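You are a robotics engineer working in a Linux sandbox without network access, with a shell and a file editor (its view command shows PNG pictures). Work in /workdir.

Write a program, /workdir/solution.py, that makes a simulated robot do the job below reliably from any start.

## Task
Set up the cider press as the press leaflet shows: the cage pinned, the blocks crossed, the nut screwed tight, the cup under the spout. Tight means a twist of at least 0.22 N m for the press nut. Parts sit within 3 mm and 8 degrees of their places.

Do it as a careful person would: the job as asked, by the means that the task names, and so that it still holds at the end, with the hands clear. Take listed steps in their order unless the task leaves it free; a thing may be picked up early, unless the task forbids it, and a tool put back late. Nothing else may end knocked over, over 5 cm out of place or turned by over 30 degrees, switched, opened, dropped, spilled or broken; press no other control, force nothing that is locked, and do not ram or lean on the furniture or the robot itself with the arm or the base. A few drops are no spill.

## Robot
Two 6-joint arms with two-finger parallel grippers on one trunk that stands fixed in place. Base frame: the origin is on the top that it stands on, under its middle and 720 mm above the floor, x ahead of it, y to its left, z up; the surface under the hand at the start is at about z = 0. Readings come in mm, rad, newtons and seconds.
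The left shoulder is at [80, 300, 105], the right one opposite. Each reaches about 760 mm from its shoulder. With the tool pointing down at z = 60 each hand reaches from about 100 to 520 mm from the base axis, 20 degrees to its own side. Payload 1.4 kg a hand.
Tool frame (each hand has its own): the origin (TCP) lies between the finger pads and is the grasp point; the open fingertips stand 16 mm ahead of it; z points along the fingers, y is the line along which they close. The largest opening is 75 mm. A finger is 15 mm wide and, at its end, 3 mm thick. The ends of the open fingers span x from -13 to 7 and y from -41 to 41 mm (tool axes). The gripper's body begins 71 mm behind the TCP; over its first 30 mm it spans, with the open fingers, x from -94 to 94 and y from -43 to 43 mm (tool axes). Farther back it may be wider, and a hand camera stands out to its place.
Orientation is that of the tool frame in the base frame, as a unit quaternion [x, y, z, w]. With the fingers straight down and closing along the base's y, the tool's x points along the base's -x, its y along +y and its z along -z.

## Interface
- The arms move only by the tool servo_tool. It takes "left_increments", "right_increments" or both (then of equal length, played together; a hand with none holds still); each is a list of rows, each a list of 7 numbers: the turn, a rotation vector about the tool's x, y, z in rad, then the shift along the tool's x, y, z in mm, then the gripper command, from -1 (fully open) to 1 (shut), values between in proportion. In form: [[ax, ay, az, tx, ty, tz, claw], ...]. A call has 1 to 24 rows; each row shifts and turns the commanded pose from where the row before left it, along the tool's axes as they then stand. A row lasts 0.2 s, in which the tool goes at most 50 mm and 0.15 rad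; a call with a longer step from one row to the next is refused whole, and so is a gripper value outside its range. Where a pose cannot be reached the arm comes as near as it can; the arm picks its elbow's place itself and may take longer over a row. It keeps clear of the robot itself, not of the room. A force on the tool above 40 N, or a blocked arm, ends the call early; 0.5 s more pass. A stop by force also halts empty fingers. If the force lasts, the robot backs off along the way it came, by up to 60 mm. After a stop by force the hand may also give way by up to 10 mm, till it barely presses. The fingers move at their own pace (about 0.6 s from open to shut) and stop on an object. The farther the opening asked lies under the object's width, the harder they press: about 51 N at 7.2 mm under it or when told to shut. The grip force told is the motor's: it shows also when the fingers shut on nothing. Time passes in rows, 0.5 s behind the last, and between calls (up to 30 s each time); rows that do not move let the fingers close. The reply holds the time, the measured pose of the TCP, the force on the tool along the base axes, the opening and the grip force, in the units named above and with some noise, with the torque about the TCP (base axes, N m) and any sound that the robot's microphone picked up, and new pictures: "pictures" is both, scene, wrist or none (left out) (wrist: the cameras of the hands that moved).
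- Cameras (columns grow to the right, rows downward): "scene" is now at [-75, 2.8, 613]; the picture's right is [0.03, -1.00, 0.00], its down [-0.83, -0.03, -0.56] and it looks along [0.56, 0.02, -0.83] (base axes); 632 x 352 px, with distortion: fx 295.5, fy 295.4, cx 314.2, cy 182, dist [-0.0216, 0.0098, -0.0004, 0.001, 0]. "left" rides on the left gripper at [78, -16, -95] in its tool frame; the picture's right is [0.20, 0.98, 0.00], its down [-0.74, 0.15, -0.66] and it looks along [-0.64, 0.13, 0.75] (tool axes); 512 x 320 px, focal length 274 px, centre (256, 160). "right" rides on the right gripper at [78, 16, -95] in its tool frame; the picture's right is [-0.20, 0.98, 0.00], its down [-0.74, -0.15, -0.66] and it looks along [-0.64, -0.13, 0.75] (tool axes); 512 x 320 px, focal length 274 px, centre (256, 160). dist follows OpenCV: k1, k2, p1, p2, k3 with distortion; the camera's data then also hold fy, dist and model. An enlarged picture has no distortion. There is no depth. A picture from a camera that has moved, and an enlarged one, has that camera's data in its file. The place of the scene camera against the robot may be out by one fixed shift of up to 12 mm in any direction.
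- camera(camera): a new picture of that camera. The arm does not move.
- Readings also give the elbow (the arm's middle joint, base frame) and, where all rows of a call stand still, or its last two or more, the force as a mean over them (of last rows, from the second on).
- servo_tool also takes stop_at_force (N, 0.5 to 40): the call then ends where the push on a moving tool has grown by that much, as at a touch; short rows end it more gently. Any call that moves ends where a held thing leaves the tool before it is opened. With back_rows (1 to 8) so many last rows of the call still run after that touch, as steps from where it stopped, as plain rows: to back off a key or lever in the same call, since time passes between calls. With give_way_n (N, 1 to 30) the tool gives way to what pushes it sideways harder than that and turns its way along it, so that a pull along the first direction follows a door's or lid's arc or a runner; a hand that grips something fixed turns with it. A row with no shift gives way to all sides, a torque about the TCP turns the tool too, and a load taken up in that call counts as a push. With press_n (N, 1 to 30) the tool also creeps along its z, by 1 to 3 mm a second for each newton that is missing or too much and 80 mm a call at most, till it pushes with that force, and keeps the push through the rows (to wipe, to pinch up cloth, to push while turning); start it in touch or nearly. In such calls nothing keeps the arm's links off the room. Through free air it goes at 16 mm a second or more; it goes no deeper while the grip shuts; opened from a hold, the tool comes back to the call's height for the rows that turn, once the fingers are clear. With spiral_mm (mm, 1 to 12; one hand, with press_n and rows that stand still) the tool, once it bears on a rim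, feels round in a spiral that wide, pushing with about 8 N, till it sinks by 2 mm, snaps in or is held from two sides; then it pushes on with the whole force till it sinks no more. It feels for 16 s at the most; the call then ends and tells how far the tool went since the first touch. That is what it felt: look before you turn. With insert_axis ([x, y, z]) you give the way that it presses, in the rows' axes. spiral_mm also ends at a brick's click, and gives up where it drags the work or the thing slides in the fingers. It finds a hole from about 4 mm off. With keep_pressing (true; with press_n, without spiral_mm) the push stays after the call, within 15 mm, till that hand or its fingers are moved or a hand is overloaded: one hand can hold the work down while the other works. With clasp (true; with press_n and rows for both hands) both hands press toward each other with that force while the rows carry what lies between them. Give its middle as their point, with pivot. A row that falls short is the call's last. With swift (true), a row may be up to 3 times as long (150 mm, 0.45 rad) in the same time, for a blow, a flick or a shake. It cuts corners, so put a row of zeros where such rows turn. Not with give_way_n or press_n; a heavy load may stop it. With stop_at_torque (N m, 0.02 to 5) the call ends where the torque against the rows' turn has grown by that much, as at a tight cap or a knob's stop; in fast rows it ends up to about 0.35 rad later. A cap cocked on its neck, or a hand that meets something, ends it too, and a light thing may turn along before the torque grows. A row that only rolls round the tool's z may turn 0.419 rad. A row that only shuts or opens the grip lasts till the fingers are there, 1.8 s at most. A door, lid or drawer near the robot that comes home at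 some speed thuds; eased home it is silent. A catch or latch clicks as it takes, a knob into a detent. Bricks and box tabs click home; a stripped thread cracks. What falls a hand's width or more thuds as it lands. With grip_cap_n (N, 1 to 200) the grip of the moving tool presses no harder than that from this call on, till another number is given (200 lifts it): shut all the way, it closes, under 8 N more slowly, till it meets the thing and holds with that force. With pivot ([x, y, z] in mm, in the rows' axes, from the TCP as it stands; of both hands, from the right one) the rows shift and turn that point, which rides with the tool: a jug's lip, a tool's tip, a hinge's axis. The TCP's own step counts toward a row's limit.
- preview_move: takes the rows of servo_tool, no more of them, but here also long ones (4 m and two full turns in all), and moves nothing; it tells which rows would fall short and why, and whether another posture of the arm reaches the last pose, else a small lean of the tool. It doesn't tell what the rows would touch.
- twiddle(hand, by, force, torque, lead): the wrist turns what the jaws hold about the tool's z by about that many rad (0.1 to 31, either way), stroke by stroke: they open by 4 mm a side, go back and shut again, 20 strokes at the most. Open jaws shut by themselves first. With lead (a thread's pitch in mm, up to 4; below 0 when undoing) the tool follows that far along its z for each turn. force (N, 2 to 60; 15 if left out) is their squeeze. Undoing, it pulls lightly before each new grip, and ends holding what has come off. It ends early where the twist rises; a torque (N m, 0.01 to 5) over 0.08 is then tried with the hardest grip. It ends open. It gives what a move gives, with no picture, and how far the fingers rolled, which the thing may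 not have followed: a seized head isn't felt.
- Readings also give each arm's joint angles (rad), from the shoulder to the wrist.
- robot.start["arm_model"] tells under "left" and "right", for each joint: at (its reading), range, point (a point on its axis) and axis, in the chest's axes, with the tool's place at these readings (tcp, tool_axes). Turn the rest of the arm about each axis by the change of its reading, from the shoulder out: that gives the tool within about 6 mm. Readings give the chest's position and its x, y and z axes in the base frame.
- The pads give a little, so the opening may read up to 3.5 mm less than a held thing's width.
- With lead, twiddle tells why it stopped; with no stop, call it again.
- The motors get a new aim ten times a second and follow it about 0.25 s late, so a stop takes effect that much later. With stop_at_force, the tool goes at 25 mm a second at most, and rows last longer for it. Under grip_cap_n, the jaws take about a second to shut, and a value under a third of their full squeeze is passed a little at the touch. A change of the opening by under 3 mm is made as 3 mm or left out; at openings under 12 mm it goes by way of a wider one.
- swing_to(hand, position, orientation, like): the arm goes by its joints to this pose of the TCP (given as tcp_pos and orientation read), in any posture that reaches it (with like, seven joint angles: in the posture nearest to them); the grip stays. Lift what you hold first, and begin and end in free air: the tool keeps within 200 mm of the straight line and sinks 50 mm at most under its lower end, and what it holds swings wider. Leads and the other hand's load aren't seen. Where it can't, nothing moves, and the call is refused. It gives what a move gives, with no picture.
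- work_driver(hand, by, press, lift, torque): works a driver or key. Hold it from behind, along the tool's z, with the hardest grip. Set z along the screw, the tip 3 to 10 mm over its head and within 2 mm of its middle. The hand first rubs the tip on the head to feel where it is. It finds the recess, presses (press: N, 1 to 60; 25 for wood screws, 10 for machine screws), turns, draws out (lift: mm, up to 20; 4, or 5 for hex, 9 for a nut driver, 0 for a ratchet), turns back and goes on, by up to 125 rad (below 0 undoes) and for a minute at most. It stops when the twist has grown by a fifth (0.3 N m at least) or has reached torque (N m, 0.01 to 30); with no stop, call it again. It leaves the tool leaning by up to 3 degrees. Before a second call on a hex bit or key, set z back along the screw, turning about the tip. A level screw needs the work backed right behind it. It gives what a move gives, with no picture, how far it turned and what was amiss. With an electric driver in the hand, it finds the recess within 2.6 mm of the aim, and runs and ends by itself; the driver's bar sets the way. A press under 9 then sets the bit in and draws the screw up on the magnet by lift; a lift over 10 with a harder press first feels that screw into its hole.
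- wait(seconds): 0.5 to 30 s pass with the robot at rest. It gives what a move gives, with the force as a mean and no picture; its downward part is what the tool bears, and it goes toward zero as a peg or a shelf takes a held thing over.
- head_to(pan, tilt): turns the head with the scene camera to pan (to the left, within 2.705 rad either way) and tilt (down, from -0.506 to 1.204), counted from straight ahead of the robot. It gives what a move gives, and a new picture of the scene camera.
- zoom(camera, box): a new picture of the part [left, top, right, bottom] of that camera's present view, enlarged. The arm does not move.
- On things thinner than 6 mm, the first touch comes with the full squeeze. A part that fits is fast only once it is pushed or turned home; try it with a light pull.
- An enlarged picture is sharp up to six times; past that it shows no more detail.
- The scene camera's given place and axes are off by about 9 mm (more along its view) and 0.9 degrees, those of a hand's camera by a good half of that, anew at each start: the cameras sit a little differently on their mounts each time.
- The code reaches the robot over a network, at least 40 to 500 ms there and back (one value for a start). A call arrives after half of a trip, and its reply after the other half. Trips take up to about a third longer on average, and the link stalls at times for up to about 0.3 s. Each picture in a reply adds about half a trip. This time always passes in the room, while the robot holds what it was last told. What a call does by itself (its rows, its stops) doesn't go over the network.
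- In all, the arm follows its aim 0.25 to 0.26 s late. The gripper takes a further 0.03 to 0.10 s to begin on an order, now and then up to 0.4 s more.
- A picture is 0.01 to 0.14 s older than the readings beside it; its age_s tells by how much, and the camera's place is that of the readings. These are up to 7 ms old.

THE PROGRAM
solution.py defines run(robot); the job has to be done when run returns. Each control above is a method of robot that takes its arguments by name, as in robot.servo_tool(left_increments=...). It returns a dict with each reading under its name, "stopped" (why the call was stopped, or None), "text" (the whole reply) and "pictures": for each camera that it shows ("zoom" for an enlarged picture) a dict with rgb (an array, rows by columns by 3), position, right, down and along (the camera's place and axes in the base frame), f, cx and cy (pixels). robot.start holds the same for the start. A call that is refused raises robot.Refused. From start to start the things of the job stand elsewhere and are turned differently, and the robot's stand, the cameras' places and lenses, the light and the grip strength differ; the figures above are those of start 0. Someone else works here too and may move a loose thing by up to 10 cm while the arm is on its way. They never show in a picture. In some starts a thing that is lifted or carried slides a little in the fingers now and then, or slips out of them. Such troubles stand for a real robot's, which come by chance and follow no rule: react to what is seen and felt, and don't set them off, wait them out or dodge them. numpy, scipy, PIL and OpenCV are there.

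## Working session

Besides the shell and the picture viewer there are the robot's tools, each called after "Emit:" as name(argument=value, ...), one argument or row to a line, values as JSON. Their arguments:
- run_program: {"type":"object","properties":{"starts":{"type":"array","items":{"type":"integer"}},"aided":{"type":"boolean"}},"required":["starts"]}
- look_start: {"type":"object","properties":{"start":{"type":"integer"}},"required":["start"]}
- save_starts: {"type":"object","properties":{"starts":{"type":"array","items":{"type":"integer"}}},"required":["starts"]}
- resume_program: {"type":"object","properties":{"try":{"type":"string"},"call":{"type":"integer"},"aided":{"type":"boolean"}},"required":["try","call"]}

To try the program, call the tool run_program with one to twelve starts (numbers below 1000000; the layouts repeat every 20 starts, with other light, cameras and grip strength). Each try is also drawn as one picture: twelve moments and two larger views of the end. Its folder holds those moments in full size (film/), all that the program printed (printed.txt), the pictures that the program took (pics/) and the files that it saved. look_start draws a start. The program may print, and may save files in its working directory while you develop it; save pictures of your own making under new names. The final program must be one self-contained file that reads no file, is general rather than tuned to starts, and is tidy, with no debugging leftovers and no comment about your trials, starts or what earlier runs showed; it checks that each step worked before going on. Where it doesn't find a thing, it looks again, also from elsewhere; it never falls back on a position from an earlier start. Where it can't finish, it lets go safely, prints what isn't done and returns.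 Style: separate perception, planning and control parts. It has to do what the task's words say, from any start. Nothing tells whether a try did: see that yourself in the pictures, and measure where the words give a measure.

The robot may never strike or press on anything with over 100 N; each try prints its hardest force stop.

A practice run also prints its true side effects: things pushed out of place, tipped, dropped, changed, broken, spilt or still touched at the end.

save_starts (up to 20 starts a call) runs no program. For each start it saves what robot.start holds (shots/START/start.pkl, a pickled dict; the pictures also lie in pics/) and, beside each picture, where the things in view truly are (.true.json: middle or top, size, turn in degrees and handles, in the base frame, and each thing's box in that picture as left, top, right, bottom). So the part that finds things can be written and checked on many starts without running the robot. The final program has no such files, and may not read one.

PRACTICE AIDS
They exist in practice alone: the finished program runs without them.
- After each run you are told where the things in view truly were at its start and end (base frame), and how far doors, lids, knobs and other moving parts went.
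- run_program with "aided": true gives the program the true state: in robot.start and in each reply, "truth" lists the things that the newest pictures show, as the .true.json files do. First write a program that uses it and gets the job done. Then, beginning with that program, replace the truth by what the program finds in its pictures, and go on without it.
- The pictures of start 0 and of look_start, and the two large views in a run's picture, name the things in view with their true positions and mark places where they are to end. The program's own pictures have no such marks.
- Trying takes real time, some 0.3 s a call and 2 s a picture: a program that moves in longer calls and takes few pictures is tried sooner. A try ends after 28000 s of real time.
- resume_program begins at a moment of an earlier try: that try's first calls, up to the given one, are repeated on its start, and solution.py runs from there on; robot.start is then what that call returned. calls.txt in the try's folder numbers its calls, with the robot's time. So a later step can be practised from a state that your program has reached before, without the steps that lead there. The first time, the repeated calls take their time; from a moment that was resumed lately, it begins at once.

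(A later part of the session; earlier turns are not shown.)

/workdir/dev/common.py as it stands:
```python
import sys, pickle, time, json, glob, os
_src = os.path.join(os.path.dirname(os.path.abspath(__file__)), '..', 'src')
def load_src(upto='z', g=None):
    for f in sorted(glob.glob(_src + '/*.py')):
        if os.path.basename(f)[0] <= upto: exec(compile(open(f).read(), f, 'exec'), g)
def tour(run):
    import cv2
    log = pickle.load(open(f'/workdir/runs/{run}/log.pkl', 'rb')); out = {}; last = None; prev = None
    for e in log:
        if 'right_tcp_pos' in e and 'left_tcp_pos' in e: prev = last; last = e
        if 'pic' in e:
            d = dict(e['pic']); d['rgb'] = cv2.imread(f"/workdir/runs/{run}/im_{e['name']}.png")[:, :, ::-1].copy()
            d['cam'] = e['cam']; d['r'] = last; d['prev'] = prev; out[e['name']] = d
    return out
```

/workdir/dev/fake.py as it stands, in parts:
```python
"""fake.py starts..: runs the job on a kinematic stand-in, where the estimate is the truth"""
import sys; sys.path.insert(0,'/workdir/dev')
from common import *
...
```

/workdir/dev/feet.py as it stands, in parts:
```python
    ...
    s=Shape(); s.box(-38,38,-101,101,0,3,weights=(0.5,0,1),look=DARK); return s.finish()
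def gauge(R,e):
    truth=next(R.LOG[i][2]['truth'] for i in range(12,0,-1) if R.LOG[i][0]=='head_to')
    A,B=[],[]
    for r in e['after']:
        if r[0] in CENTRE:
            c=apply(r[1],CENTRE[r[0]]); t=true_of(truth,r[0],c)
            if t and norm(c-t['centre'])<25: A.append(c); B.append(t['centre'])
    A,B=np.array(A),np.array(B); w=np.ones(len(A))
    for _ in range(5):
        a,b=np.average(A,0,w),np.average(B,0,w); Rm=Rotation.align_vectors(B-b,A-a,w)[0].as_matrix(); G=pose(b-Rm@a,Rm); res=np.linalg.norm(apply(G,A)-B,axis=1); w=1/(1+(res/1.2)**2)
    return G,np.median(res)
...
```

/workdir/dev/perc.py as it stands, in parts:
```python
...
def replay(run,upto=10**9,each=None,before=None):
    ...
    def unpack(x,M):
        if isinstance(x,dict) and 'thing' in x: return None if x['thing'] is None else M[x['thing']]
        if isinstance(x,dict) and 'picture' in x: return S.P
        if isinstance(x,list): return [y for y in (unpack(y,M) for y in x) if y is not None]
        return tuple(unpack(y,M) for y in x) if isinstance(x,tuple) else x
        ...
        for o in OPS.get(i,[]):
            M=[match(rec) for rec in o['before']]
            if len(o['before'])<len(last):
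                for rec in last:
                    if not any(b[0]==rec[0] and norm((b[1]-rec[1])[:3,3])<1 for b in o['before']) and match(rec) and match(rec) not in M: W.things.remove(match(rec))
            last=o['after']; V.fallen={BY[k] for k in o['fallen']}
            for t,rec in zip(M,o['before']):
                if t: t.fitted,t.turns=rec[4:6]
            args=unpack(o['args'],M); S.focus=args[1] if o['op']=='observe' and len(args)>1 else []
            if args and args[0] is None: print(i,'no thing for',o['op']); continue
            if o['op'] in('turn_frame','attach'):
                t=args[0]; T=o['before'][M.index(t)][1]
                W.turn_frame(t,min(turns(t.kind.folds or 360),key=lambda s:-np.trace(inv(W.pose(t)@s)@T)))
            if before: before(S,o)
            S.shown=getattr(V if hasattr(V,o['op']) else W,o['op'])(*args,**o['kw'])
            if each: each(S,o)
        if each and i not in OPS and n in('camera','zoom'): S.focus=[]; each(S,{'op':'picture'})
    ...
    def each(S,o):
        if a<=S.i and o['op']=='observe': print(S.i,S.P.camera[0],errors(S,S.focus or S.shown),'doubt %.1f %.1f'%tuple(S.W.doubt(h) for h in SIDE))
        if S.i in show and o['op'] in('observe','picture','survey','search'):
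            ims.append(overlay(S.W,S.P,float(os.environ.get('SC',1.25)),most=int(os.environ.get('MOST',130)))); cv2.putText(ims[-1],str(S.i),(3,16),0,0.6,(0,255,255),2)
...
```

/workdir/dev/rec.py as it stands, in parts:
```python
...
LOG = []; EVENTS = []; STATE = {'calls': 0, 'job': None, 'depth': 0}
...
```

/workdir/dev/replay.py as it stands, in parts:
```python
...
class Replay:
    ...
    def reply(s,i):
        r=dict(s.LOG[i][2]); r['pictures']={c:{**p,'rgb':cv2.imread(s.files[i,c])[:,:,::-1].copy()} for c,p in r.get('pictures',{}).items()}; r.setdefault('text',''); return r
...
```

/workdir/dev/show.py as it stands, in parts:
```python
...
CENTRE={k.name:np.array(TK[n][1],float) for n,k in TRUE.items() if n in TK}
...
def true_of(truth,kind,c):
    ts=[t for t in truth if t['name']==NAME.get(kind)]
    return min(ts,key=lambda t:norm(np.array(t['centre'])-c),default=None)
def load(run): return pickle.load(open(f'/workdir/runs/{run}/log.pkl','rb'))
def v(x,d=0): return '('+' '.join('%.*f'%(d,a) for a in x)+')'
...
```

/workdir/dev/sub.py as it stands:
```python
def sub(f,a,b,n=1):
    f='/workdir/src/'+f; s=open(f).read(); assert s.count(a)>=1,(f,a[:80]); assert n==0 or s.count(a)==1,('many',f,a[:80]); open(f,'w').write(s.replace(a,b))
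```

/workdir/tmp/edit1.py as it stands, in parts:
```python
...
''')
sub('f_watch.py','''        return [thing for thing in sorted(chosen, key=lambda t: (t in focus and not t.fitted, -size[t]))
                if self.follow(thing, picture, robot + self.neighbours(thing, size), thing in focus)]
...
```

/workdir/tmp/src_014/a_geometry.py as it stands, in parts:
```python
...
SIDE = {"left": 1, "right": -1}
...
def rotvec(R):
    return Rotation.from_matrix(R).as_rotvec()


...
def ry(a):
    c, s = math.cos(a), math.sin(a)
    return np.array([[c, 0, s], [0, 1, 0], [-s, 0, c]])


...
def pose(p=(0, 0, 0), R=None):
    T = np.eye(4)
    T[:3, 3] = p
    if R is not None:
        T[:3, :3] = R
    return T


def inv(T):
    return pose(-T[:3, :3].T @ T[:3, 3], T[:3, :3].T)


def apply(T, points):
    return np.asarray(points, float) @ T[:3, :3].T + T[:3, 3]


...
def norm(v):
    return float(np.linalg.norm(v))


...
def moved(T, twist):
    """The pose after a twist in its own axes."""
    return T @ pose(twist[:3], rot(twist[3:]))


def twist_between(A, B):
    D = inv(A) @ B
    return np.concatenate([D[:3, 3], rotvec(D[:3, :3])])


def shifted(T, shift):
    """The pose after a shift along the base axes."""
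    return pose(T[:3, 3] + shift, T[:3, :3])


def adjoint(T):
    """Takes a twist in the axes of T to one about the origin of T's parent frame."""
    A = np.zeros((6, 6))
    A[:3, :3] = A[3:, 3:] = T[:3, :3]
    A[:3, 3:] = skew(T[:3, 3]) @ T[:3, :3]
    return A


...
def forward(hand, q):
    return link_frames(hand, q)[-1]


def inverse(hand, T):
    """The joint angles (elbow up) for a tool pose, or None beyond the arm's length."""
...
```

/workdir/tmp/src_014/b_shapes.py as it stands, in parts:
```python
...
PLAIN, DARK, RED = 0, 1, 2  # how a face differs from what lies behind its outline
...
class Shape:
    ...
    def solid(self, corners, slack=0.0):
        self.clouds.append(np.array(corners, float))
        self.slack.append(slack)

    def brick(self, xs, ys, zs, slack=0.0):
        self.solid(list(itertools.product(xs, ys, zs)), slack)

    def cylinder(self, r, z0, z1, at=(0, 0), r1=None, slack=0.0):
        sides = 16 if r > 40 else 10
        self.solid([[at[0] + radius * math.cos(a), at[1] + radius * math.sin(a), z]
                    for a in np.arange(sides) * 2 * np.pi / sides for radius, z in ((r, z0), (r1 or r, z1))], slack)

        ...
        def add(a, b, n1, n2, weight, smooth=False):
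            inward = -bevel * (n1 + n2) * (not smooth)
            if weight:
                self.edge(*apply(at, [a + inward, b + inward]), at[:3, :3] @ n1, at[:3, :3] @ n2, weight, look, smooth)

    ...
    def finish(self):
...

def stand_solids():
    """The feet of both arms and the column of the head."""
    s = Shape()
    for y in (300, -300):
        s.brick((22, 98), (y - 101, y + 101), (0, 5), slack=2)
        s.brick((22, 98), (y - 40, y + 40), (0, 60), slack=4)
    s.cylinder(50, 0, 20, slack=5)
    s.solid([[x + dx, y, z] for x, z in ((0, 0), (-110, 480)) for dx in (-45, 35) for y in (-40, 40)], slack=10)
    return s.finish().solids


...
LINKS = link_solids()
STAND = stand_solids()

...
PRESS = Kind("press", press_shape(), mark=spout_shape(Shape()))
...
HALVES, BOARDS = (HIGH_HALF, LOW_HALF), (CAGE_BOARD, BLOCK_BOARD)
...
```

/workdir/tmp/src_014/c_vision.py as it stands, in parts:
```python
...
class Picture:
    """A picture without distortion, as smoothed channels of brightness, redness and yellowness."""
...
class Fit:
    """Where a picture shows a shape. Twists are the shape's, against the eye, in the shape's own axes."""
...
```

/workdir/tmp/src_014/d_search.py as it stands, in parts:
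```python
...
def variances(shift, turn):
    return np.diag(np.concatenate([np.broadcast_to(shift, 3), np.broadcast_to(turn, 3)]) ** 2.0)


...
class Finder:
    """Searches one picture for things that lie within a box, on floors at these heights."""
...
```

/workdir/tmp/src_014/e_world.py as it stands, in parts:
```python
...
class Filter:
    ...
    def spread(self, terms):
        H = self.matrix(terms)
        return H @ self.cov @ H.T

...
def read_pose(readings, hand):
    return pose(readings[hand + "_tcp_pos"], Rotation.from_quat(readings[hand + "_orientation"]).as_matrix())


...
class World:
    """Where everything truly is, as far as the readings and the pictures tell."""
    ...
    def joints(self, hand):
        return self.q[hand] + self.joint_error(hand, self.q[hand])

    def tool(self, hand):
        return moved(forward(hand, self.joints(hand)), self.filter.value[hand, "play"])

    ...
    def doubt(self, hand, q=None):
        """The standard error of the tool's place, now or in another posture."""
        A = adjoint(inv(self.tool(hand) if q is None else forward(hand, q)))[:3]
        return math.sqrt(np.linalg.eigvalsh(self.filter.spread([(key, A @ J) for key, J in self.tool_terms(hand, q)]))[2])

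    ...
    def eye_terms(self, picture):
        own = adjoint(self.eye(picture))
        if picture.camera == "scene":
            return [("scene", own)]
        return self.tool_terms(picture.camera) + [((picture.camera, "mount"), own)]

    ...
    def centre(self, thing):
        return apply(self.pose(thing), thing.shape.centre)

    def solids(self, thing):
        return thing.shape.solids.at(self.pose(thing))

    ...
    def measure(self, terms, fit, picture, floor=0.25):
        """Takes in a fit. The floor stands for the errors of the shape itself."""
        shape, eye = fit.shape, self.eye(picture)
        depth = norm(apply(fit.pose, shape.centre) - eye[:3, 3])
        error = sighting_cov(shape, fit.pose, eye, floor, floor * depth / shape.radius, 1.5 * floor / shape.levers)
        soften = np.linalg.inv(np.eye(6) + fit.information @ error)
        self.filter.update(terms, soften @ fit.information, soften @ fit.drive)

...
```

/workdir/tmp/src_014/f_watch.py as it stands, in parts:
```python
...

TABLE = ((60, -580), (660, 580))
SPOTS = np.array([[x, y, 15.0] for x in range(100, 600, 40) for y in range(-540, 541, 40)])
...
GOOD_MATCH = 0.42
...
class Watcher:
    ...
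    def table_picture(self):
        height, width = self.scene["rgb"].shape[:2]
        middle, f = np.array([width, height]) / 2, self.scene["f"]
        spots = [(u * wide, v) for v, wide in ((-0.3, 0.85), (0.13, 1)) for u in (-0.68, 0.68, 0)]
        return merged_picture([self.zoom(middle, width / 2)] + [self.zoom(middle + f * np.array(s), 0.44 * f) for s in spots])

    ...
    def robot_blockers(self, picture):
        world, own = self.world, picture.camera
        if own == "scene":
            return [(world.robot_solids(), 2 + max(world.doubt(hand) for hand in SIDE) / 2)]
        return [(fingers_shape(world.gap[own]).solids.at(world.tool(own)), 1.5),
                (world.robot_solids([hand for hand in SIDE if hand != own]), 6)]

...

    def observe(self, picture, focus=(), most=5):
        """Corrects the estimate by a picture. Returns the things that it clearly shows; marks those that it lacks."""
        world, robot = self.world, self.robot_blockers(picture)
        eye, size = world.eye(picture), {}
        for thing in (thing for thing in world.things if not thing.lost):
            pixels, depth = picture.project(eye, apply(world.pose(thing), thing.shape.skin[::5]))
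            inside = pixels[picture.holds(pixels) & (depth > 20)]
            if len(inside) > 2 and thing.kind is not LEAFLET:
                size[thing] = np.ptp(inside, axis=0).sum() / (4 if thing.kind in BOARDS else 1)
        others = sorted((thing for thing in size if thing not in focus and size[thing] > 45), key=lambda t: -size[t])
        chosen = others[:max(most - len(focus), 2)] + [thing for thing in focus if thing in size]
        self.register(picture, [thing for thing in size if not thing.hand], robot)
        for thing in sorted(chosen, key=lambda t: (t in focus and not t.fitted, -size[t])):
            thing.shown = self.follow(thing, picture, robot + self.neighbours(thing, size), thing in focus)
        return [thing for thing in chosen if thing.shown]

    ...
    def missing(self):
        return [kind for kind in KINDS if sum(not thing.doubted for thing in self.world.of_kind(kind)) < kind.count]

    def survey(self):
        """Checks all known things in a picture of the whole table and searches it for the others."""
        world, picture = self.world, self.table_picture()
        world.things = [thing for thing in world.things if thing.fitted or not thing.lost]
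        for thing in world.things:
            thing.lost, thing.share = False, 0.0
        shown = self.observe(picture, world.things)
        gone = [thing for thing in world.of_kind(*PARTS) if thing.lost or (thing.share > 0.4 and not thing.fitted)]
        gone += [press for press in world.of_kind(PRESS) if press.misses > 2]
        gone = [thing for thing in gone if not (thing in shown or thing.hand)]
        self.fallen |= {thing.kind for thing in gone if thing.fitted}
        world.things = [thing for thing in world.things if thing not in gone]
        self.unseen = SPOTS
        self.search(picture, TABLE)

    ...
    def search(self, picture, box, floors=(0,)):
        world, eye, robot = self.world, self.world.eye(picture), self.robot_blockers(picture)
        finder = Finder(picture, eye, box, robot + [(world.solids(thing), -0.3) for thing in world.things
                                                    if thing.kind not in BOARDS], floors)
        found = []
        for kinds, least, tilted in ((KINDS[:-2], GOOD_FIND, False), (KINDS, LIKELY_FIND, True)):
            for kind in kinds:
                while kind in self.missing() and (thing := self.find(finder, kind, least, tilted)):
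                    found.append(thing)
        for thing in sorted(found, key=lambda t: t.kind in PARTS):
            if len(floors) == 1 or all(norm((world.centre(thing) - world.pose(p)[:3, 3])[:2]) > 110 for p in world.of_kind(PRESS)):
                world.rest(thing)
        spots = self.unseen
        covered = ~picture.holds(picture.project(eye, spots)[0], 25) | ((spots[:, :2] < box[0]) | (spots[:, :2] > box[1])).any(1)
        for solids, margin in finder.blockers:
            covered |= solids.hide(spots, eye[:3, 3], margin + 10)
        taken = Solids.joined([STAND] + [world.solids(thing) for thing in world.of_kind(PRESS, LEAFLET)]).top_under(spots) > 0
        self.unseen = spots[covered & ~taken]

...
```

View /workdir/tmp/m.png

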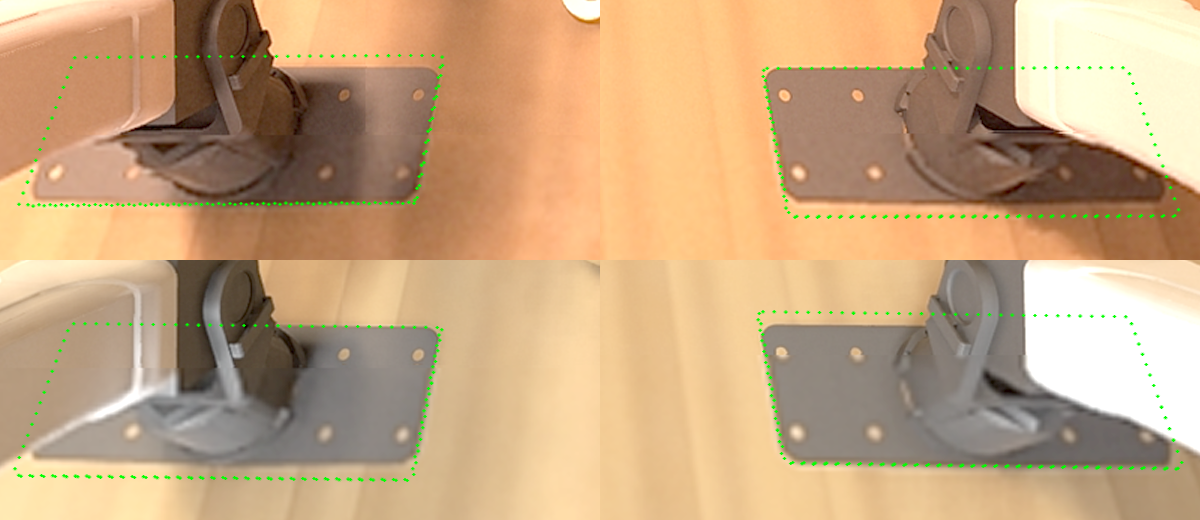

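```bash
cd /workdir/dev; export OMP_NUM_THREADS=1 OPENBLAS_NUM_THREADS=1; cat sub.py; python3 - <<'E'
import sys; sys.path.insert(0,'/workdir/dev')
from sub import sub
sub('b_shapes.py','''def stand_solids():
    """The feet of both arms and the column of the head."""
    s = Shape()
    for y in (300, -300):
        s.brick((22, 98), (y - 101, y + 101), (0, 5), slack=2)
        s.brick((22, 98), (y - 40, y + 40), (0, 60), slack=4)
    s.cylinder(50, 0, 20, slack=5)
    s.solid([[x + dx, y, z] for x, z in ((0, 0), (-110, 480)) for dx in (-45, 35) for y in (-40, 40)], slack=10)
    return s.finish().solids
''','''def feet_shape():
    """The plates on which the arms stand."""
    s = Shape()
    for y in (300, -300):
        s.box(23.8, 93.3, y - 98.7, y + 98.7, 0, 3, weights=(0.5, 0, 1), look=DARK)
    return s.finish()


def stand_solids():
    """The feet of both arms and the column of the head."""
    s = Shape()
    for y in (300, -300):
        s.brick((22, 96), (y - 101, y + 101), (0, 4), slack=2)
        s.brick((22, 98), (y - 40, y + 40), (0, 60), slack=4)
    s.cylinder(50, 0, 20, slack=5)
    s.solid([[x + dx, y, z] for x, z in ((0, 0), (-110, 480)) for dx in (-45, 35) for y in (-40, 40)], slack=10)
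    return s.finish().solids
''')
sub('b_shapes.py','STAND = stand_solids()','FEET, STAND = feet_shape(), stand_solids()')
sub('f_watch.py','''    def observe(self, picture, focus=(), most=5):''','''    def anchor(self, picture):
        """The arms' feet in the head's picture tell how that camera stands to the arms."""
        world, eye = self.world, self.world.eye(picture)
        terms = [(key, -J) for key, J in world.eye_terms(picture)]
        fit = Fit(FEET, np.eye(4), picture, eye, world.filter.spread(terms), self.robot_blockers(picture))
        if fit.match > GOOD_MATCH:
            world.measure(terms, fit, picture, 0.6)

    def observe(self, picture, focus=(), most=5):''')
sub('f_watch.py','''        world, picture = self.world, self.table_picture()
        world.things''','''        world, picture = self.world, self.table_picture()
        if not world.things:
            self.anchor(picture)
        world.things''')
sub('f_watch.py','''        finder = Finder(picture, eye, box, robot + [(world.solids(thing), -0.3) for thing in world.things
                                                    if thing.kind not in BOARDS], floors)''','''        known = [STAND] + [world.solids(thing) for thing in world.things if thing.kind not in BOARDS]
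        box = np.clip(box, *TABLE)
        finder = Finder(picture, eye, box, robot + [(solids, -0.3) for solids in known], floors)''')
sub('f_watch.py','TABLE = ((60, -580), (660, 580))','TABLE = ((40, -580), (660, 580))')
E
cat > gauge.py <<'E'
"""gauge.py RUNS: replays the beginning; how far is the estimate's frame from the true one, and are all things found?"""
from perc import *
exec(open('/workdir/dev/feet.py').read().split('ims=[]')[0].split('def gauge')[1].join(['def gauge','']))
import perc
F0=Watcher.anchor
for run in sys.argv[1:]:
    R=Replay(run); upto=next(e['call'] for e in R.EV if e.get('op')=='observe' and e['args'][0]=={'picture':'scene'}); out=[]
    def each(S,o):
        if o['op']=='survey' or (S.i==upto and o['op']=='observe'):
            G,res=gauge(R,{'after':[(t.kind.name,S.W.pose(t)) for t in S.W.things]})
            out.append('G %s %s res %.1f'%(v(apply(G,[290,0,0])-[290,0,0],1),v(np.degrees(rotvec(G[:3,:3])),1),res))
            if o['op']=='survey':
                truth=next(R.LOG[i][2]['truth'] for i in range(12,0,-1) if R.LOG[i][0]=='head_to')
                bad=['%s@%s e%.2f'%(t.kind.name,v(S.W.centre(t)),t.evidence) for t in S.W.things if t.kind.name in CENTRE and (not (tr:=true_of(truth,t.kind.name,S.W.centre(t))) or norm(apply(S.W.pose(t),CENTRE[t.kind.name])-tr['centre'])>20)]
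                out.append('missing %s false %s'%([k.name for k in S.V.missing()],bad))
    S=replay(run,upto,each)
    print(run,' | '.join(out),'doubt %.1f %.1f'%tuple(S.W.doubt(h) for h in SIDE),flush=True)
E
(python3 gauge.py 014_start56 014_start68 014_start41 014_start45 014_start46 014_start47 > /tmp/g1.txt 2>&1 & python3 gauge.py 014_start49 014_start50 014_start53 014_start58 014_start60 014_start63 > /tmp/g2.txt 2>&1; wait); cat /tmp/g1.txt /tmp/g2.txt | cut -c1-260
```

```text
def sub(f,a,b,n=1):
    f='/workdir/src/'+f; s=open(f).read(); assert s.count(a)>=1,(f,a[:80]); assert n==0 or s.count(a)==1,('many',f,a[:80]); open(f,'w').write(s.replace(a,b))
0 no thing for calibrate
0 no thing for calibrate
014_start56 G (-0.5 -0.0 0.5) (-0.1 -0.2 -0.0) res 2.3 | missing ['block'] false ['block@(204 368 9) e0.51'] | G (1.9 0.3 0.5) (-0.1 -0.1 0.3) res 1.6 doubt 2.9 3.6
0 no thing for calibrate
0 no thing for calibrate
014_start68 G (0.6 0.5 -0.0) (-0.1 -0.4 -0.1) res 3.0 | missing ['block', 'lid'] false [] | G (-1.3 5.7 0.8) (0.1 -0.4 1.5) res 1.9 doubt 2.2 2.5
0 no thing for calibrate
0 no thing for calibrate
014_start41 G (-0.0 -0.2 0.1) (0.0 -0.4 0.0) res 1.9 | missing [] false [] | G (-1.0 0.5 0.6) (0.0 -0.3 -0.0) res 1.6 doubt 3.5 3.8
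0 no thing for calibrate
0 no thing for calibrate
014_start45 G (-0.0 0.4 0.1) (-0.1 -0.4 -0.0) res 2.5 | missing ['lid'] false [] | G (2.9 -0.5 0.1) (-0.1 -0.4 -0.0) res 1.4 doubt 2.1 2.7
0 no thing for calibrate
0 no thing for calibrate
014_start46 G (0.6 0.1 0.0) (-0.0 -0.2 0.0) res 1.8 | missing [] false [] | G (-0.3 0.7 0.2) (-0.0 -0.2 0.1) res 1.8 doubt 3.5 3.8
0 no thing for calibrate
0 no thing for calibrate
014_start47 G (0.2 -0.1 -0.1) (0.0 -0.2 -0.0) res 1.4 | missing [] false ['block@(164 518 19) e0.56'] | G (3.0 4.4 -0.0) (-0.2 -0.0 0.4) res 1.2 doubt 2.2 2.9
0 no thing for calibrate
0 no thing for calibrate
014_start49 G (-0.5 1.0 0.2) (-0.1 -0.0 -0.0) res 1.9 | missing ['lid'] false [] | G (-0.1 -0.9 -0.3) (-0.1 -0.2 -0.2) res 1.3 doubt 3.5 3.8
0 no thing for calibrate
0 no thing for calibrate
014_start50 G (-0.3 0.6 0.6) (-0.1 0.2 0.0) res 2.2 | missing [] false [] | G (0.3 0.9 0.5) (-0.0 0.2 0.0) res 1.1 doubt 3.5 4.0
0 no thing for calibrate
0 no thing for calibrate
014_start53 G (0.3 -1.0 0.1) (0.1 0.1 0.1) res 1.9 | missing [] false [] | G (0.1 -0.8 0.5) (0.0 0.2 -0.2) res 1.8 doubt 3.3 4.0
0 no thing for calibrate
0 no thing for calibrate
014_start58 G (-0.2 -0.5 0.0) (-0.1 -0.0 0.0) res 2.0 | missing ['block'] false [] | G (0.3 -0.5 -0.0) (-0.1 -0.0 -0.0) res 1.2 doubt 3.3 3.8
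0 no thing for calibrate
0 no thing for calibrate
014_start60 G (-0.2 0.6 0.3) (-0.1 -0.2 0.1) res 1.8 | missing [] false [] | G (0.3 -0.0 0.1) (-0.0 -0.1 0.0) res 1.3 doubt 3.1 4.0
0 no thing for calibrate
0 no thing for calibrate
014_start63 G (0.0 -0.0 0.1) (-0.1 -0.1 -0.1) res 2.3 | missing [] false [] | G (-4.4 2.6 0.4) (0.0 -0.3 0.3) res 1.6 doubt 2.3 2.8
```

```bash
cd /workdir/dev; export OMP_NUM_THREADS=1 OPENBLAS_NUM_THREADS=1; python3 - <<'E'
s=open('perc.py').read()
s=s.replace("            args=unpack(o['args'],M);","            if i==0: h=list(SIDE)[OPS[0].index(o) if OPS[0][0] is o else 1]; S.P=Picture(R.start['pictures'][h],h)\n            args=unpack(o['args'],M);")
open('perc.py','w').write(s)
E
cat > /tmp/a.py <<'E'
import sys; sys.path.insert(0,'/workdir/dev')
from perc import *
exec(open('/workdir/dev/feet.py').read().split('ims=[]')[0].split('def gauge')[1].join(['def gauge','']))
run=sys.argv[1]; R=Replay(run)
def each(S,o):
    if S.i>=12 and o['op'] in('survey','observe','search'):
        G,res=gauge(R,{'after':[(t.kind.name,S.W.pose(t)) for t in S.W.things]}); W=S.W
        sc=W.filter.value['scene']; sd=np.sqrt(np.diag(W.filter.spread([('scene',np.eye(6))])))
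        print(S.i,o['op'],S.P.camera,'G %s %s res %.1f'%(v(apply(G,[290,0,0])-[290,0,0],1),v(np.degrees(rotvec(G[:3,:3])),1),res),'scene',v(sc[:3,3],1),v(np.degrees(rotvec(sc[:3,:3])),2),'sd',v(sd[:3],1),v(np.degrees(sd[3:]),2),v(np.degrees(W.filter.value['left','joints'][:6]),1),v(np.degrees(W.filter.value['right','joints'][:6]),1))
replay(run,int(sys.argv[2]),each)
E
python3 /tmp/a.py 014_start68 40
```

```text
12 survey scene G (0.6 0.5 -0.0) (-0.1 -0.4 -0.1) res 3.0 scene (0.7 0.8 21.8) (0.23 -0.23 -0.36) sd (1.6 1.7 0.7) (0.14 0.13 0.12) (0.0 0.0 0.0 0.0 0.0 0.0) (0.0 0.0 0.0 0.0 0.0 0.0)
14 observe left G (0.3 0.4 0.1) (-0.1 -0.4 -0.0) res 3.0 scene (0.4 -0.1 22.0) (0.16 -0.20 -0.33) sd (1.4 1.7 0.6) (0.14 0.12 0.11) (2.7 -1.2 0.5 -3.1 2.4 1.7) (0.0 0.0 0.0 0.0 0.0 0.0)
16 observe left G (-0.1 0.5 0.2) (0.0 -0.3 0.1) res 1.9 scene (-0.0 -0.8 22.0) (0.12 -0.15 -0.28) sd (1.4 1.6 0.6) (0.13 0.12 0.11) (3.3 -0.8 0.2 -3.1 3.2 3.2) (0.0 0.0 0.0 0.0 0.0 0.0)
19 observe right G (-0.3 1.6 0.1) (-0.1 0.0 0.1) res 1.8 scene (-0.8 0.3 21.7) (0.21 -0.07 -0.26) sd (1.3 1.5 0.6) (0.12 0.11 0.10) (3.3 -0.9 0.2 -3.1 3.3 3.2) (1.7 2.0 -0.2 1.5 1.1 2.4)
21 observe right G (0.4 1.6 0.3) (-0.1 -0.2 0.2) res 1.6 scene (-1.0 0.2 21.7) (0.16 -0.06 -0.17) sd (1.2 1.4 0.6) (0.12 0.10 0.10) (3.2 -0.9 0.3 -3.1 3.2 3.2) (-0.3 2.2 -0.4 2.2 1.9 1.3)
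23 observe right G (0.7 1.7 0.3) (-0.1 -0.2 0.3) res 1.8 scene (-2.0 0.3 21.6) (0.14 0.03 -0.15) sd (1.1 1.4 0.6) (0.11 0.10 0.10) (3.2 -1.0 0.3 -3.1 3.2 3.2) (-0.2 2.1 -0.4 2.0 2.0 1.7)
23 search right G (0.7 1.7 0.3) (-0.1 -0.2 0.3) res 1.8 scene (-2.0 0.1 21.7) (0.13 0.03 -0.15) sd (1.1 1.4 0.6) (0.11 0.10 0.10) (3.2 -1.0 0.3 -3.1 3.1 3.2) (-0.1 2.1 -0.4 2.1 2.0 1.7)
25 observe right G (2.1 2.8 0.3) (-0.1 -0.2 0.5) res 1.7 scene (-2.2 0.9 21.3) (0.11 0.15 0.04) sd (1.1 1.4 0.6) (0.11 0.10 0.10) (3.3 -0.9 0.3 -3.1 3.1 3.2) (-0.3 1.9 -0.4 2.4 1.9 2.6)
25 search right G (2.1 2.9 0.3) (-0.1 -0.2 0.5) res 1.9 scene (-2.3 0.8 21.3) (0.10 0.15 0.04) sd (1.1 1.4 0.6) (0.11 0.09 0.10) (3.3 -0.9 0.3 -3.1 3.1 3.2) (-0.4 1.9 -0.4 2.5 1.9 2.6)
28 observe left G (0.8 3.3 0.5) (-0.0 -0.2 0.7) res 2.3 scene (-3.2 -1.2 21.8) (0.00 0.26 0.19) sd (1.1 1.3 0.6) (0.11 0.09 0.09) (3.3 -0.7 0.2 -3.1 2.6 2.7) (-0.5 1.9 -0.5 2.6 1.9 2.6)
28 search left G (0.8 3.3 0.5) (-0.0 -0.2 0.7) res 2.3 scene (-3.2 -1.2 21.8) (0.00 0.26 0.19) sd (1.1 1.3 0.6) (0.11 0.09 0.09) (3.3 -0.7 0.2 -3.1 2.6 2.7) (-0.5 1.9 -0.5 2.6 1.9 2.6)
31 observe right G (1.2 3.5 0.5) (-0.0 -0.2 0.8) res 1.7 scene (-3.1 -0.6 21.6) (0.03 0.29 0.25) sd (1.1 1.3 0.6) (0.11 0.09 0.09) (3.5 -0.6 0.2 -3.1 2.6 2.7) (-0.3 1.8 -0.4 2.6 2.0 3.2)
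31 search right G (1.2 3.5 0.5) (-0.0 -0.2 0.8) res 1.7 scene (-3.1 -0.6 21.6) (0.03 0.29 0.25) sd (1.1 1.3 0.6) (0.11 0.09 0.09) (3.5 -0.6 0.2 -3.1 2.6 2.7) (-0.3 1.8 -0.4 2.6 2.0 3.2)
35 observe left G (-0.6 4.5 0.7) (0.0 -0.2 1.1) res 1.8 scene (-3.4 -2.1 22.2) (0.01 0.41 0.51) sd (1.0 1.3 0.5) (0.11 0.09 0.08) (2.1 -0.2 -0.2 -2.6 2.4 2.3) (-0.6 1.8 -0.4 2.6 1.9 3.2)
35 search left G (-0.6 4.5 0.7) (0.0 -0.2 1.1) res 1.8 scene (-3.4 -2.1 22.2) (0.01 0.41 0.51) sd (1.0 1.3 0.5) (0.11 0.09 0.08) (2.1 -0.2 -0.2 -2.6 2.4 2.3) (-0.6 1.8 -0.4 2.6 1.9 3.2)
39 observe right G (-0.3 4.7 0.8) (0.0 -0.3 1.2) res 2.2 scene (-3.5 -2.4 22.1) (-0.03 0.44 0.54) sd (1.0 1.3 0.5) (0.11 0.09 0.08) (2.1 -0.2 -0.2 -2.5 2.4 2.3) (-0.6 1.8 -0.5 2.8 2.1 3.3)
39 search right G (-0.3 4.7 0.8) (0.0 -0.3 1.2) res 2.2 scene (-3.5 -2.4 22.1) (-0.03 0.44 0.54) sd (1.0 1.3 0.5) (0.11 0.09 0.08) (2.1 -0.2 -0.2 -2.5 2.4 2.3) (-0.6 1.8 -0.5 2.8 2.1 3.3)
```

```bash
cd /workdir/dev; export OMP_NUM_THREADS=1 OPENBLAS_NUM_THREADS=1; cat > pred.py <<'E'
"""pred.py VARIANT UPTO RUNS: how well the hand's place against the things is foreseen after long moves"""
from perc import *
exec(open('/workdir/dev/feet.py').read().split('ims=[]')[0].split('def gauge')[1].join(['def gauge','']))
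var=sys.argv[1]
if 'n' in var: Watcher.anchor=lambda s,p:0
if 'b' in var:
    I0=World.__init__
    def init(s,start):
        s._b=False; I0(s,start)
        for h in SIDE: s.filter.add((h,'base'),np.zeros(6),variances(float(os.environ.get('BS',4)),float(os.environ.get('BT',0.008))))
    World.__init__=init
    World.tool=lambda s,h: moved(pose([60,300*SIDE[h],0]),s.filter.value[h,'base'])@pose([-60,-300*SIDE[h],0])@moved(forward(h,s.joints(h)),s.filter.value[h,'play'])
    T0=World.tool_terms
    World.tool_terms=lambda s,h,q=None: T0(s,h,q)+[((h,'base'),adjoint(pose([60,300*SIDE[h],0])))]
for run in sys.argv[3:]:
    st={'last':{},'e':[]}
    def before(S,o):
        st['b']=None
        if o['op']=='observe' and S.P.camera!='scene':
            h=S.P.camera; T=S.W.read[h]; far=norm((T-st['last'].get(h,T+999))[:3,3])>120; st['last'][h]=T
            f=[t for t in S.focus if not t.hand]
            if far and f and S.i>40: st['b']=(h,f[0],apply(inv(S.W.tool(h)),S.W.centre(f[0])),S.W.centre(f[0]),S.W.tool(h))
    def each(S,o):
        if st.get('b') and o['op']=='observe':
            h,t,p,c,T=st['b']; st['b']=None
            if t in S.shown: st['e'].append((h=='left',norm((inv(S.W.tool(h))@S.W.pose(t))[:3,:3]@t.shape.centre+(inv(S.W.tool(h))@S.W.pose(t))[:3,3]-p),norm((S.W.tool(h)-T)[:3,3])))
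        if S.reply.get('truth') and o['op']=='observe' and S.P.camera=='scene' and S.focus and S.focus[0].kind is PRESS:
            t=true_of(S.reply['truth'],'press',S.W.centre(S.focus[0]))
            if t: st['g']=apply(S.W.pose(S.focus[0]),CENTRE['press'])-t['centre'],np.degrees(rotvec(S.W.filter.value['scene'][:3,:3]))
    S=replay(run,int(sys.argv[2]),each,before); e=np.array(st['e'])
    print(var,run,'n',len(e),'rel mean %.2f rms %.2f max %.1f'%(e[:,1].mean(),np.sqrt((e[:,1]**2).mean()),e[:,1].max()),'tool mean %.2f'%e[:,2].mean(),'press off',v(st['g'][0],1),'scene',v(st['g'][1],1),' '.join(v(S.W.filter.value[h,'base'][:3],1)+v(np.degrees(S.W.filter.value[h,'base'][3:]),1) for h in SIDE) if 'b' in var else '',flush=True)
E
(for v in n a; do timeout 280 python3 pred.py $v 420 014_start68 014_start63; done > /tmp/g1.txt 2>&1 & (timeout 280 python3 pred.py ab 420 014_start68 014_start63; timeout 280 python3 pred.py ab 370 014_start56 014_start47 ) > /tmp/g2.txt 2>&1; wait); cat /tmp/g1.txt /tmp/g2.txt | cut -c1-260
```

```text
n 014_start68 n 15 rel mean 1.35 rms 1.46 max 2.9 tool mean 1.03 press off (-7.6 -10.5 1.2) scene (-0.3 1.6 2.0) 
n 014_start63 n 17 rel mean 1.40 rms 1.74 max 4.4 tool mean 0.87 press off (5.8 -4.6 1.1) scene (-1.1 0.8 0.4) 
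a 014_start68 n 14 rel mean 1.79 rms 2.17 max 5.5 tool mean 1.38 press off (-6.6 -7.5 1.1) scene (-0.3 1.2 1.4) 
a 014_start63 n 17 rel mean 1.44 rms 1.86 max 4.9 tool mean 0.92 press off (4.5 -3.1 0.9) scene (-1.1 0.6 0.1) 
ab 014_start68 n 15 rel mean 1.15 rms 1.24 max 2.3 tool mean 0.89 press off (-0.5 -1.3 0.7) scene (0.1 -0.1 -0.2) (-14.7 -2.2 -1.0)(0.1 -0.9 -0.0) (15.5 0.4 -1.4)(0.3 -0.5 0.0)
ab 014_start63 n 17 rel mean 1.17 rms 1.42 max 3.7 tool mean 0.70 press off (0.2 -0.5 0.7) scene (-0.7 0.3 -0.1) (-10.1 1.3 0.1)(0.5 -1.0 0.1) (-2.9 1.5 -0.8)(0.1 -0.4 0.0)
ab 014_start56 n 16 rel mean 1.89 rms 2.48 max 6.8 tool mean 1.44 press off (-0.7 -0.0 0.8) scene (0.1 0.3 -0.2) (6.6 5.1 -0.1)(0.0 -0.9 0.1) (11.4 -5.6 -1.0)(-0.2 -0.5 0.0)
318 no thing for turn_frame
328 no thing for attach
333 no thing for loosen
340 no thing for detach
344 no thing for turn_frame
351 no thing for attach
354 no thing for loosen
ab 014_start47 n 13 rel mean 1.31 rms 1.48 max 3.0 tool mean 0.97 press off (-0.6 -0.7 0.8) scene (0.0 1.1 -0.5) (1.4 4.9 -1.2)(0.1 -0.7 0.0) (14.1 2.3 -2.1)(-0.1 -0.7 0.0)
```

```bash
cd /workdir/dev; export OMP_NUM_THREADS=1 OPENBLAS_NUM_THREADS=1; cat > /tmp/a.py <<'E'
import sys; sys.path.insert(0,'/workdir/dev')
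sys.argv=['x','ab','0',sys.argv[1]]; import os; os.environ['BS']='12'
exec(open('/workdir/dev/pred.py').read().split('for run in sys.argv[3:]')[0])
rows=[]; last={}
def each(S,o):
    if o['op']=='observe' and S.P.camera!='scene' and S.shown and S.i>20:
        h=S.P.camera; W=S.W; T=W.read[h]
        if norm((T-last.get(h,T+999))[:3,3])>100 or norm(twist_between(T,last[h])[3:])>0.5:
            last[h]=T; rows.append((h,S.i,T,W.eye(S.P),W.q[h].copy()))
S=replay(sys.argv[3],int(os.environ.get('UPTO',780)),each); W=S.W
out=[(h,i,T,E@inv(W.filter.value[h,'mount']),q) for h,i,T,E,q in rows]
pickle.dump(out,open('/workdir/tmp/arm_%s.pkl'%sys.argv[3],'wb'))
if os.environ.get('V'):
  for hand in SIDE:
    print(hand,v(W.filter.value[hand,'base'][:3],1),v(np.degrees(W.filter.value[hand,'base'][3:]),1),v(np.degrees(W.filter.value[hand,'joints']),1))
    for h,i,T,X,q in out[::2]:
        if h==hand and inverse(h,X) is not None: print(i,v(np.degrees(q)),'dq',v(np.degrees(inverse(h,X)-q),1),'dp',v((X-T)[:3,3],1),'dr',v(np.degrees(rotvec(X[:3,:3]@T[:3,:3].T)),1))
E
(V=1 UPTO=610 python3 /tmp/a.py 014_start68 > /tmp/g1.txt 2>&1 & python3 /tmp/a.py 014_start63 > /tmp/g2.txt 2>&1; wait); cat /tmp/g1.txt /tmp/g2.txt | cut -c1-200
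```

```text
328 no thing for turn_frame
336 no thing for attach
339 no thing for loosen
346 no thing for detach
350 no thing for turn_frame
356 no thing for attach
360 no thing for loosen
379 no thing for detach
385 no thing for seat
385 no thing for turn_frame
392 no thing for attach
394 no thing for loosen
401 no thing for detach
407 no thing for seat
left (-16.2 -2.0 -1.1) (0.0 -1.0 -0.0) (0.0 0.8 -0.8 -3.1 1.4 0.0 -0.2 0.2 0.1 -0.4 -0.2 -0.0 0.2 -0.1 0.2)
50 (36 13 96 65 89 6) dq (2.4 -2.7 2.6 -3.8 2.3 2.3) dp (-1.4 -8.9 2.0) dr (-0.8 -4.3 0.2)
65 (60 -23 129 51 62 -41) dq (5.5 -1.5 0.7 -4.6 4.9 4.7) dp (-5.5 -14.1 4.1) dr (-1.9 -3.8 0.5)
140 (46 20 82 73 98 50) dq (2.8 -2.1 2.3 -3.6 2.6 2.7) dp (-3.5 -12.4 1.6) dr (-1.3 -4.2 0.2)
588 (31 -27 139 72 81 -91) dq (4.9 -4.2 1.4 -2.1 1.9 5.4) dp (-0.7 -6.9 3.3) dr (-0.7 -4.6 0.4)
593 (32 -25 132 73 81 108) dq (4.6 -3.8 1.2 -2.2 2.3 4.7) dp (-1.8 -6.9 2.8) dr (-0.5 -4.6 0.1)
605 (29 -22 128 74 82 110) dq (3.9 -3.8 1.4 -2.3 2.3 4.0) dp (-1.4 -5.9 3.1) dr (-0.4 -4.6 0.1)
right (16.6 0.8 -1.4) (0.3 -0.6 0.1) (0.7 0.6 -0.3 3.7 2.6 3.7 -0.1 0.1 0.3 0.3 -0.8 0.0 0.3 0.2 1.1)
21 (45 -31 118 81 90 11) dq (-3.7 1.8 -0.4 2.3 1.9 -0.6) dp (5.1 -15.1 -1.8) dr (-4.0 1.3 -3.5)
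25 (-36 -21 127 75 82 45) dq (2.0 2.8 -1.3 2.0 1.4 4.7) dp (0.7 3.8 -1.0) dr (1.0 4.3 -2.6)
31 (-11 -24 127 63 90 11) dq (0.7 3.1 -1.5 2.0 1.8 3.7) dp (-1.6 -0.1 -2.5) dr (-0.4 3.7 -3.3)
39 (47 -28 119 82 80 99) dq (-3.2 2.0 -0.8 3.0 2.8 -0.1) dp (9.8 -14.7 -6.2) dr (-5.0 0.9 -3.3)
45 (64 19 86 70 96 83) dq (-1.2 1.8 -2.1 4.0 3.2 1.9) dp (12.7 -13.3 -3.3) dr (-4.4 -1.1 -3.3)
89 (50 3 79 78 106 45) dq (-1.4 2.1 -2.2 3.6 2.0 1.7) dp (6.4 -12.1 -2.6) dr (-3.2 0.9 -3.5)
165 (16 -14 96 77 93 12) dq (-0.6 2.5 -1.7 3.0 2.0 2.4) dp (-1.0 -7.0 -3.0) dr (-2.0 3.1 -3.5)
205 (27 -0 86 62 93 7) dq (-0.6 2.7 -2.6 3.8 1.8 2.5) dp (0.5 -7.7 -6.1) dr (-1.9 3.2 -3.7)
237 (53 -28 104 72 99 18) dq (-3.1 1.1 -0.2 2.4 0.7 -0.0) dp (5.7 -14.4 -5.8) dr (-3.0 1.5 -3.5)
269 (27 11 74 82 90 9) dq (-0.6 3.1 -3.7 4.4 2.3 2.7) dp (1.3 -8.2 -0.8) dr (-3.3 2.5 -3.6)
303 (50 -34 116 59 106 20) dq (-2.8 1.4 -0.1 1.8 0.6 0.5) dp (5.3 -12.2 -7.7) dr (-2.3 1.8 -3.5)
340 (-30 6 110 52 87 -5) dq (1.7 3.1 -3.1 4.2 2.2 5.1) dp (-0.4 7.7 -2.0) dr (1.0 4.5 -3.6)
361 (63 -19 111 58 129 50) dq (-2.3 0.5 0.3 0.7 1.1 -0.2) dp (8.9 -12.5 -3.2) dr (-1.9 -0.2 -2.7)
420 (20 2 85 82 90 17) dq (-0.5 3.2 -3.2 4.0 2.4 2.6) dp (1.2 -7.6 -0.6) dr (-3.1 3.0 -3.5)
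452 (4 -1 93 82 64 91) dq (0.3 3.0 -2.8 3.5 2.8 3.4) dp (3.2 -5.1 -7.2) dr (-3.0 4.9 -3.0)
492 (44 -7 90 81 74 -48) dq (-1.5 2.2 -1.8 4.0 2.6 1.4) dp (3.2 -15.7 -3.4) dr (-4.8 2.0 -3.5)
523 (39 -10 86 76 106 32) dq (-1.5 1.8 -1.2 2.8 1.5 1.6) dp (3.1 -10.7 -4.7) dr (-2.3 1.9 -3.5)
559 (68 44 59 51 69 96) dq (-1.0 2.4 -3.7 6.0 2.8 1.9) dp (13.7 -9.6 -13.9) dr (-5.7 0.3 -3.8)
583 (-5 -32 123 82 79 110) dq (0.7 3.2 -1.0 1.6 2.4 3.7) dp (1.2 -5.8 -7.3) dr (-1.7 4.6 -3.2)
599 (-27 -25 128 70 96 75) dq (2.5 3.3 -1.5 2.4 2.0 5.5) dp (0.5 2.9 -3.3) dr (0.2 3.9 -3.1)
```

```bash
cd /workdir/dev; export OMP_NUM_THREADS=1 OPENBLAS_NUM_THREADS=1; cat > /tmp/b.py <<'E'
import sys; sys.path.insert(0,'/workdir/dev')
from show import *
for run in ('014_start68','014_start63','014_start56'):
    LOG,EV=load(run)
    for h in SIDE:
        D=np.array([np.r_[(forward(h,np.delete(c[2][h+'_joint angles'],2))-read_pose(c[2],h))[:3,3]] for c in LOG if h+'_tcp_pos' in c[2]])
        print(run,h,v(D.mean(0),1),v(D.std(0),1),'start',v(LOG[0][2][h+'_tcp_pos'],1),v(np.degrees(rotvec(read_pose(LOG[0][2],h)[:3,:3]@ry(np.pi).T)),1))
E
python3 /tmp/b.py
cat > /tmp/c.py <<'E'
import sys; sys.path.insert(0,'/workdir/dev')
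from show import *
from scipy.optimize import least_squares
for run in sys.argv[1:]:
  data=pickle.load(open('/workdir/tmp/arm_%s.pkl'%run,'rb')); LOG,EV=load(run)
  for hand in SIDE:
    D=[(T,X,q) for h,i,T,X,q in data if h==hand]
    if len(D)<9: continue
    def m_joint(p,T,q): return forward(hand,q+p[:6])
    def m_after(p,T,q): return shifted(forward(hand,q+p[:6]),p[6:9])
    def m_before(p,T,q):
        k=inverse(hand,shifted(T,p[6:9])); return forward(hand,(q if k is None else k)+p[:6])
    for name,m in (('joint',m_joint),('after',m_after),('before',m_before)):
        def res(p):
            M=moved(np.eye(4),p[9:15])
            return np.r_[np.concatenate([twist_between(m(p,T,q)@M,X)*[1,1,1,200,200,200] for T,X,q in D]),p[9:12]/1.5,p[12:15]*200,p[:9]*1e-4]
        r=least_squares(res,np.zeros(15),x_scale=[.01]*6+[3]*6+[.01]*3); p=r.x; e=r.fun[:6*len(D)].reshape(-1,6)
        T0=read_pose(LOG[0][2],hand)
        print(run,hand,len(D),name,'rms %.2f mm %.2f deg'%(np.sqrt((e[:,:3]**2).sum(1).mean()),np.degrees(np.sqrt((e[:,3:]**2).sum(1).mean())/200)),v(np.degrees(p[:6]),1),v(p[6:9],1),'start err',v((m(p,T0,inverse(hand,T0))@moved(np.eye(4),p[9:15])-T0)[:3,3],1))
E
python3 /tmp/c.py 014_start68 014_start63
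```

```text
014_start68 left (0.0 0.0 0.0) (0.1 0.2 0.3) start (397.2 296.7 148.5) (-0.2 1.0 0.1)
014_start68 right (-0.1 -0.0 0.1) (0.2 0.2 0.3) start (400.0 -297.0 116.2) (0.3 1.4 0.8)
014_start63 left (-0.2 0.0 0.2) (0.3 0.2 0.4) start (392.5 296.2 113.1) (-0.3 2.3 -0.0)
014_start63 right (-0.0 -0.0 0.1) (0.2 0.2 0.3) start (398.5 -296.9 118.8) (0.2 1.8 -0.1)
014_start56 left (-0.1 0.1 -0.0) (0.2 0.3 0.3) start (398.0 295.8 110.6) (-0.5 0.9 -0.0)
014_start56 right (-0.1 -0.0 0.0) (0.2 0.2 0.3) start (226.2 -504.0 116.3) (0.1 0.3 0.1)
014_start68 left 16 joint rms 9.62 mm 0.90 deg (1.1 -2.6 -0.4 -0.4 1.6 1.0) (0.0 -0.0 -0.0) start err (-1.0 -2.1 7.5)
014_start68 left 16 after rms 1.37 mm 0.56 deg (0.0 -0.1 -0.6 -3.4 1.7 0.0) (-17.8 -2.8 -1.1) start err (-1.8 1.8 0.5)
014_start68 left 16 before rms 1.40 mm 0.70 deg (0.1 -0.2 -0.4 -3.3 1.9 0.1) (-16.4 -2.6 -0.8) start err (-1.4 1.7 0.9)
014_start68 right 36 joint rms 9.73 mm 0.70 deg (-0.4 1.6 -1.9 3.9 2.2 2.7) (-0.0 -0.0 -0.0) start err (-7.8 -4.2 -2.8)
014_start68 right 36 after rms 1.42 mm 0.56 deg (0.7 0.1 -0.5 4.4 2.6 3.6) (15.5 0.3 -6.3) start err (-0.4 -0.6 2.4)
014_start68 right 36 before rms 1.45 mm 0.68 deg (0.6 -0.0 -0.4 4.4 2.6 3.6) (16.0 0.6 -6.0) start err (-0.3 -0.6 2.6)
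014_start63 left 22 joint rms 8.01 mm 0.82 deg (-0.4 -1.9 3.2 -3.9 -0.8 1.7) (0.0 -0.0 -0.0) start err (4.1 -1.4 3.3)
014_start63 left 22 after rms 2.09 mm 0.64 deg (-0.7 0.1 -0.2 -2.8 -1.2 1.3) (-13.6 0.3 -0.5) start err (-1.3 0.5 -0.0)
014_start63 left 22 before rms 2.12 mm 0.69 deg (-0.8 0.1 -0.0 -2.8 -1.2 1.3) (-13.0 0.4 -0.1) start err (-1.1 0.5 0.1)
014_start63 right 62 joint rms 2.67 mm 0.37 deg (0.6 -0.3 0.6 -1.0 0.8 -2.8) (0.0 -0.0 -0.0) start err (0.9 -0.7 2.0)
014_start63 right 62 after rms 1.06 mm 0.35 deg (0.2 0.1 -0.7 -0.2 0.8 -3.2) (-3.8 2.1 -3.3) start err (-0.1 -1.1 0.7)
014_start63 right 62 before rms 1.06 mm 0.35 deg (0.2 0.1 -0.7 -0.1 0.8 -3.2) (-3.7 2.1 -3.3) start err (-0.0 -1.1 0.7)
```

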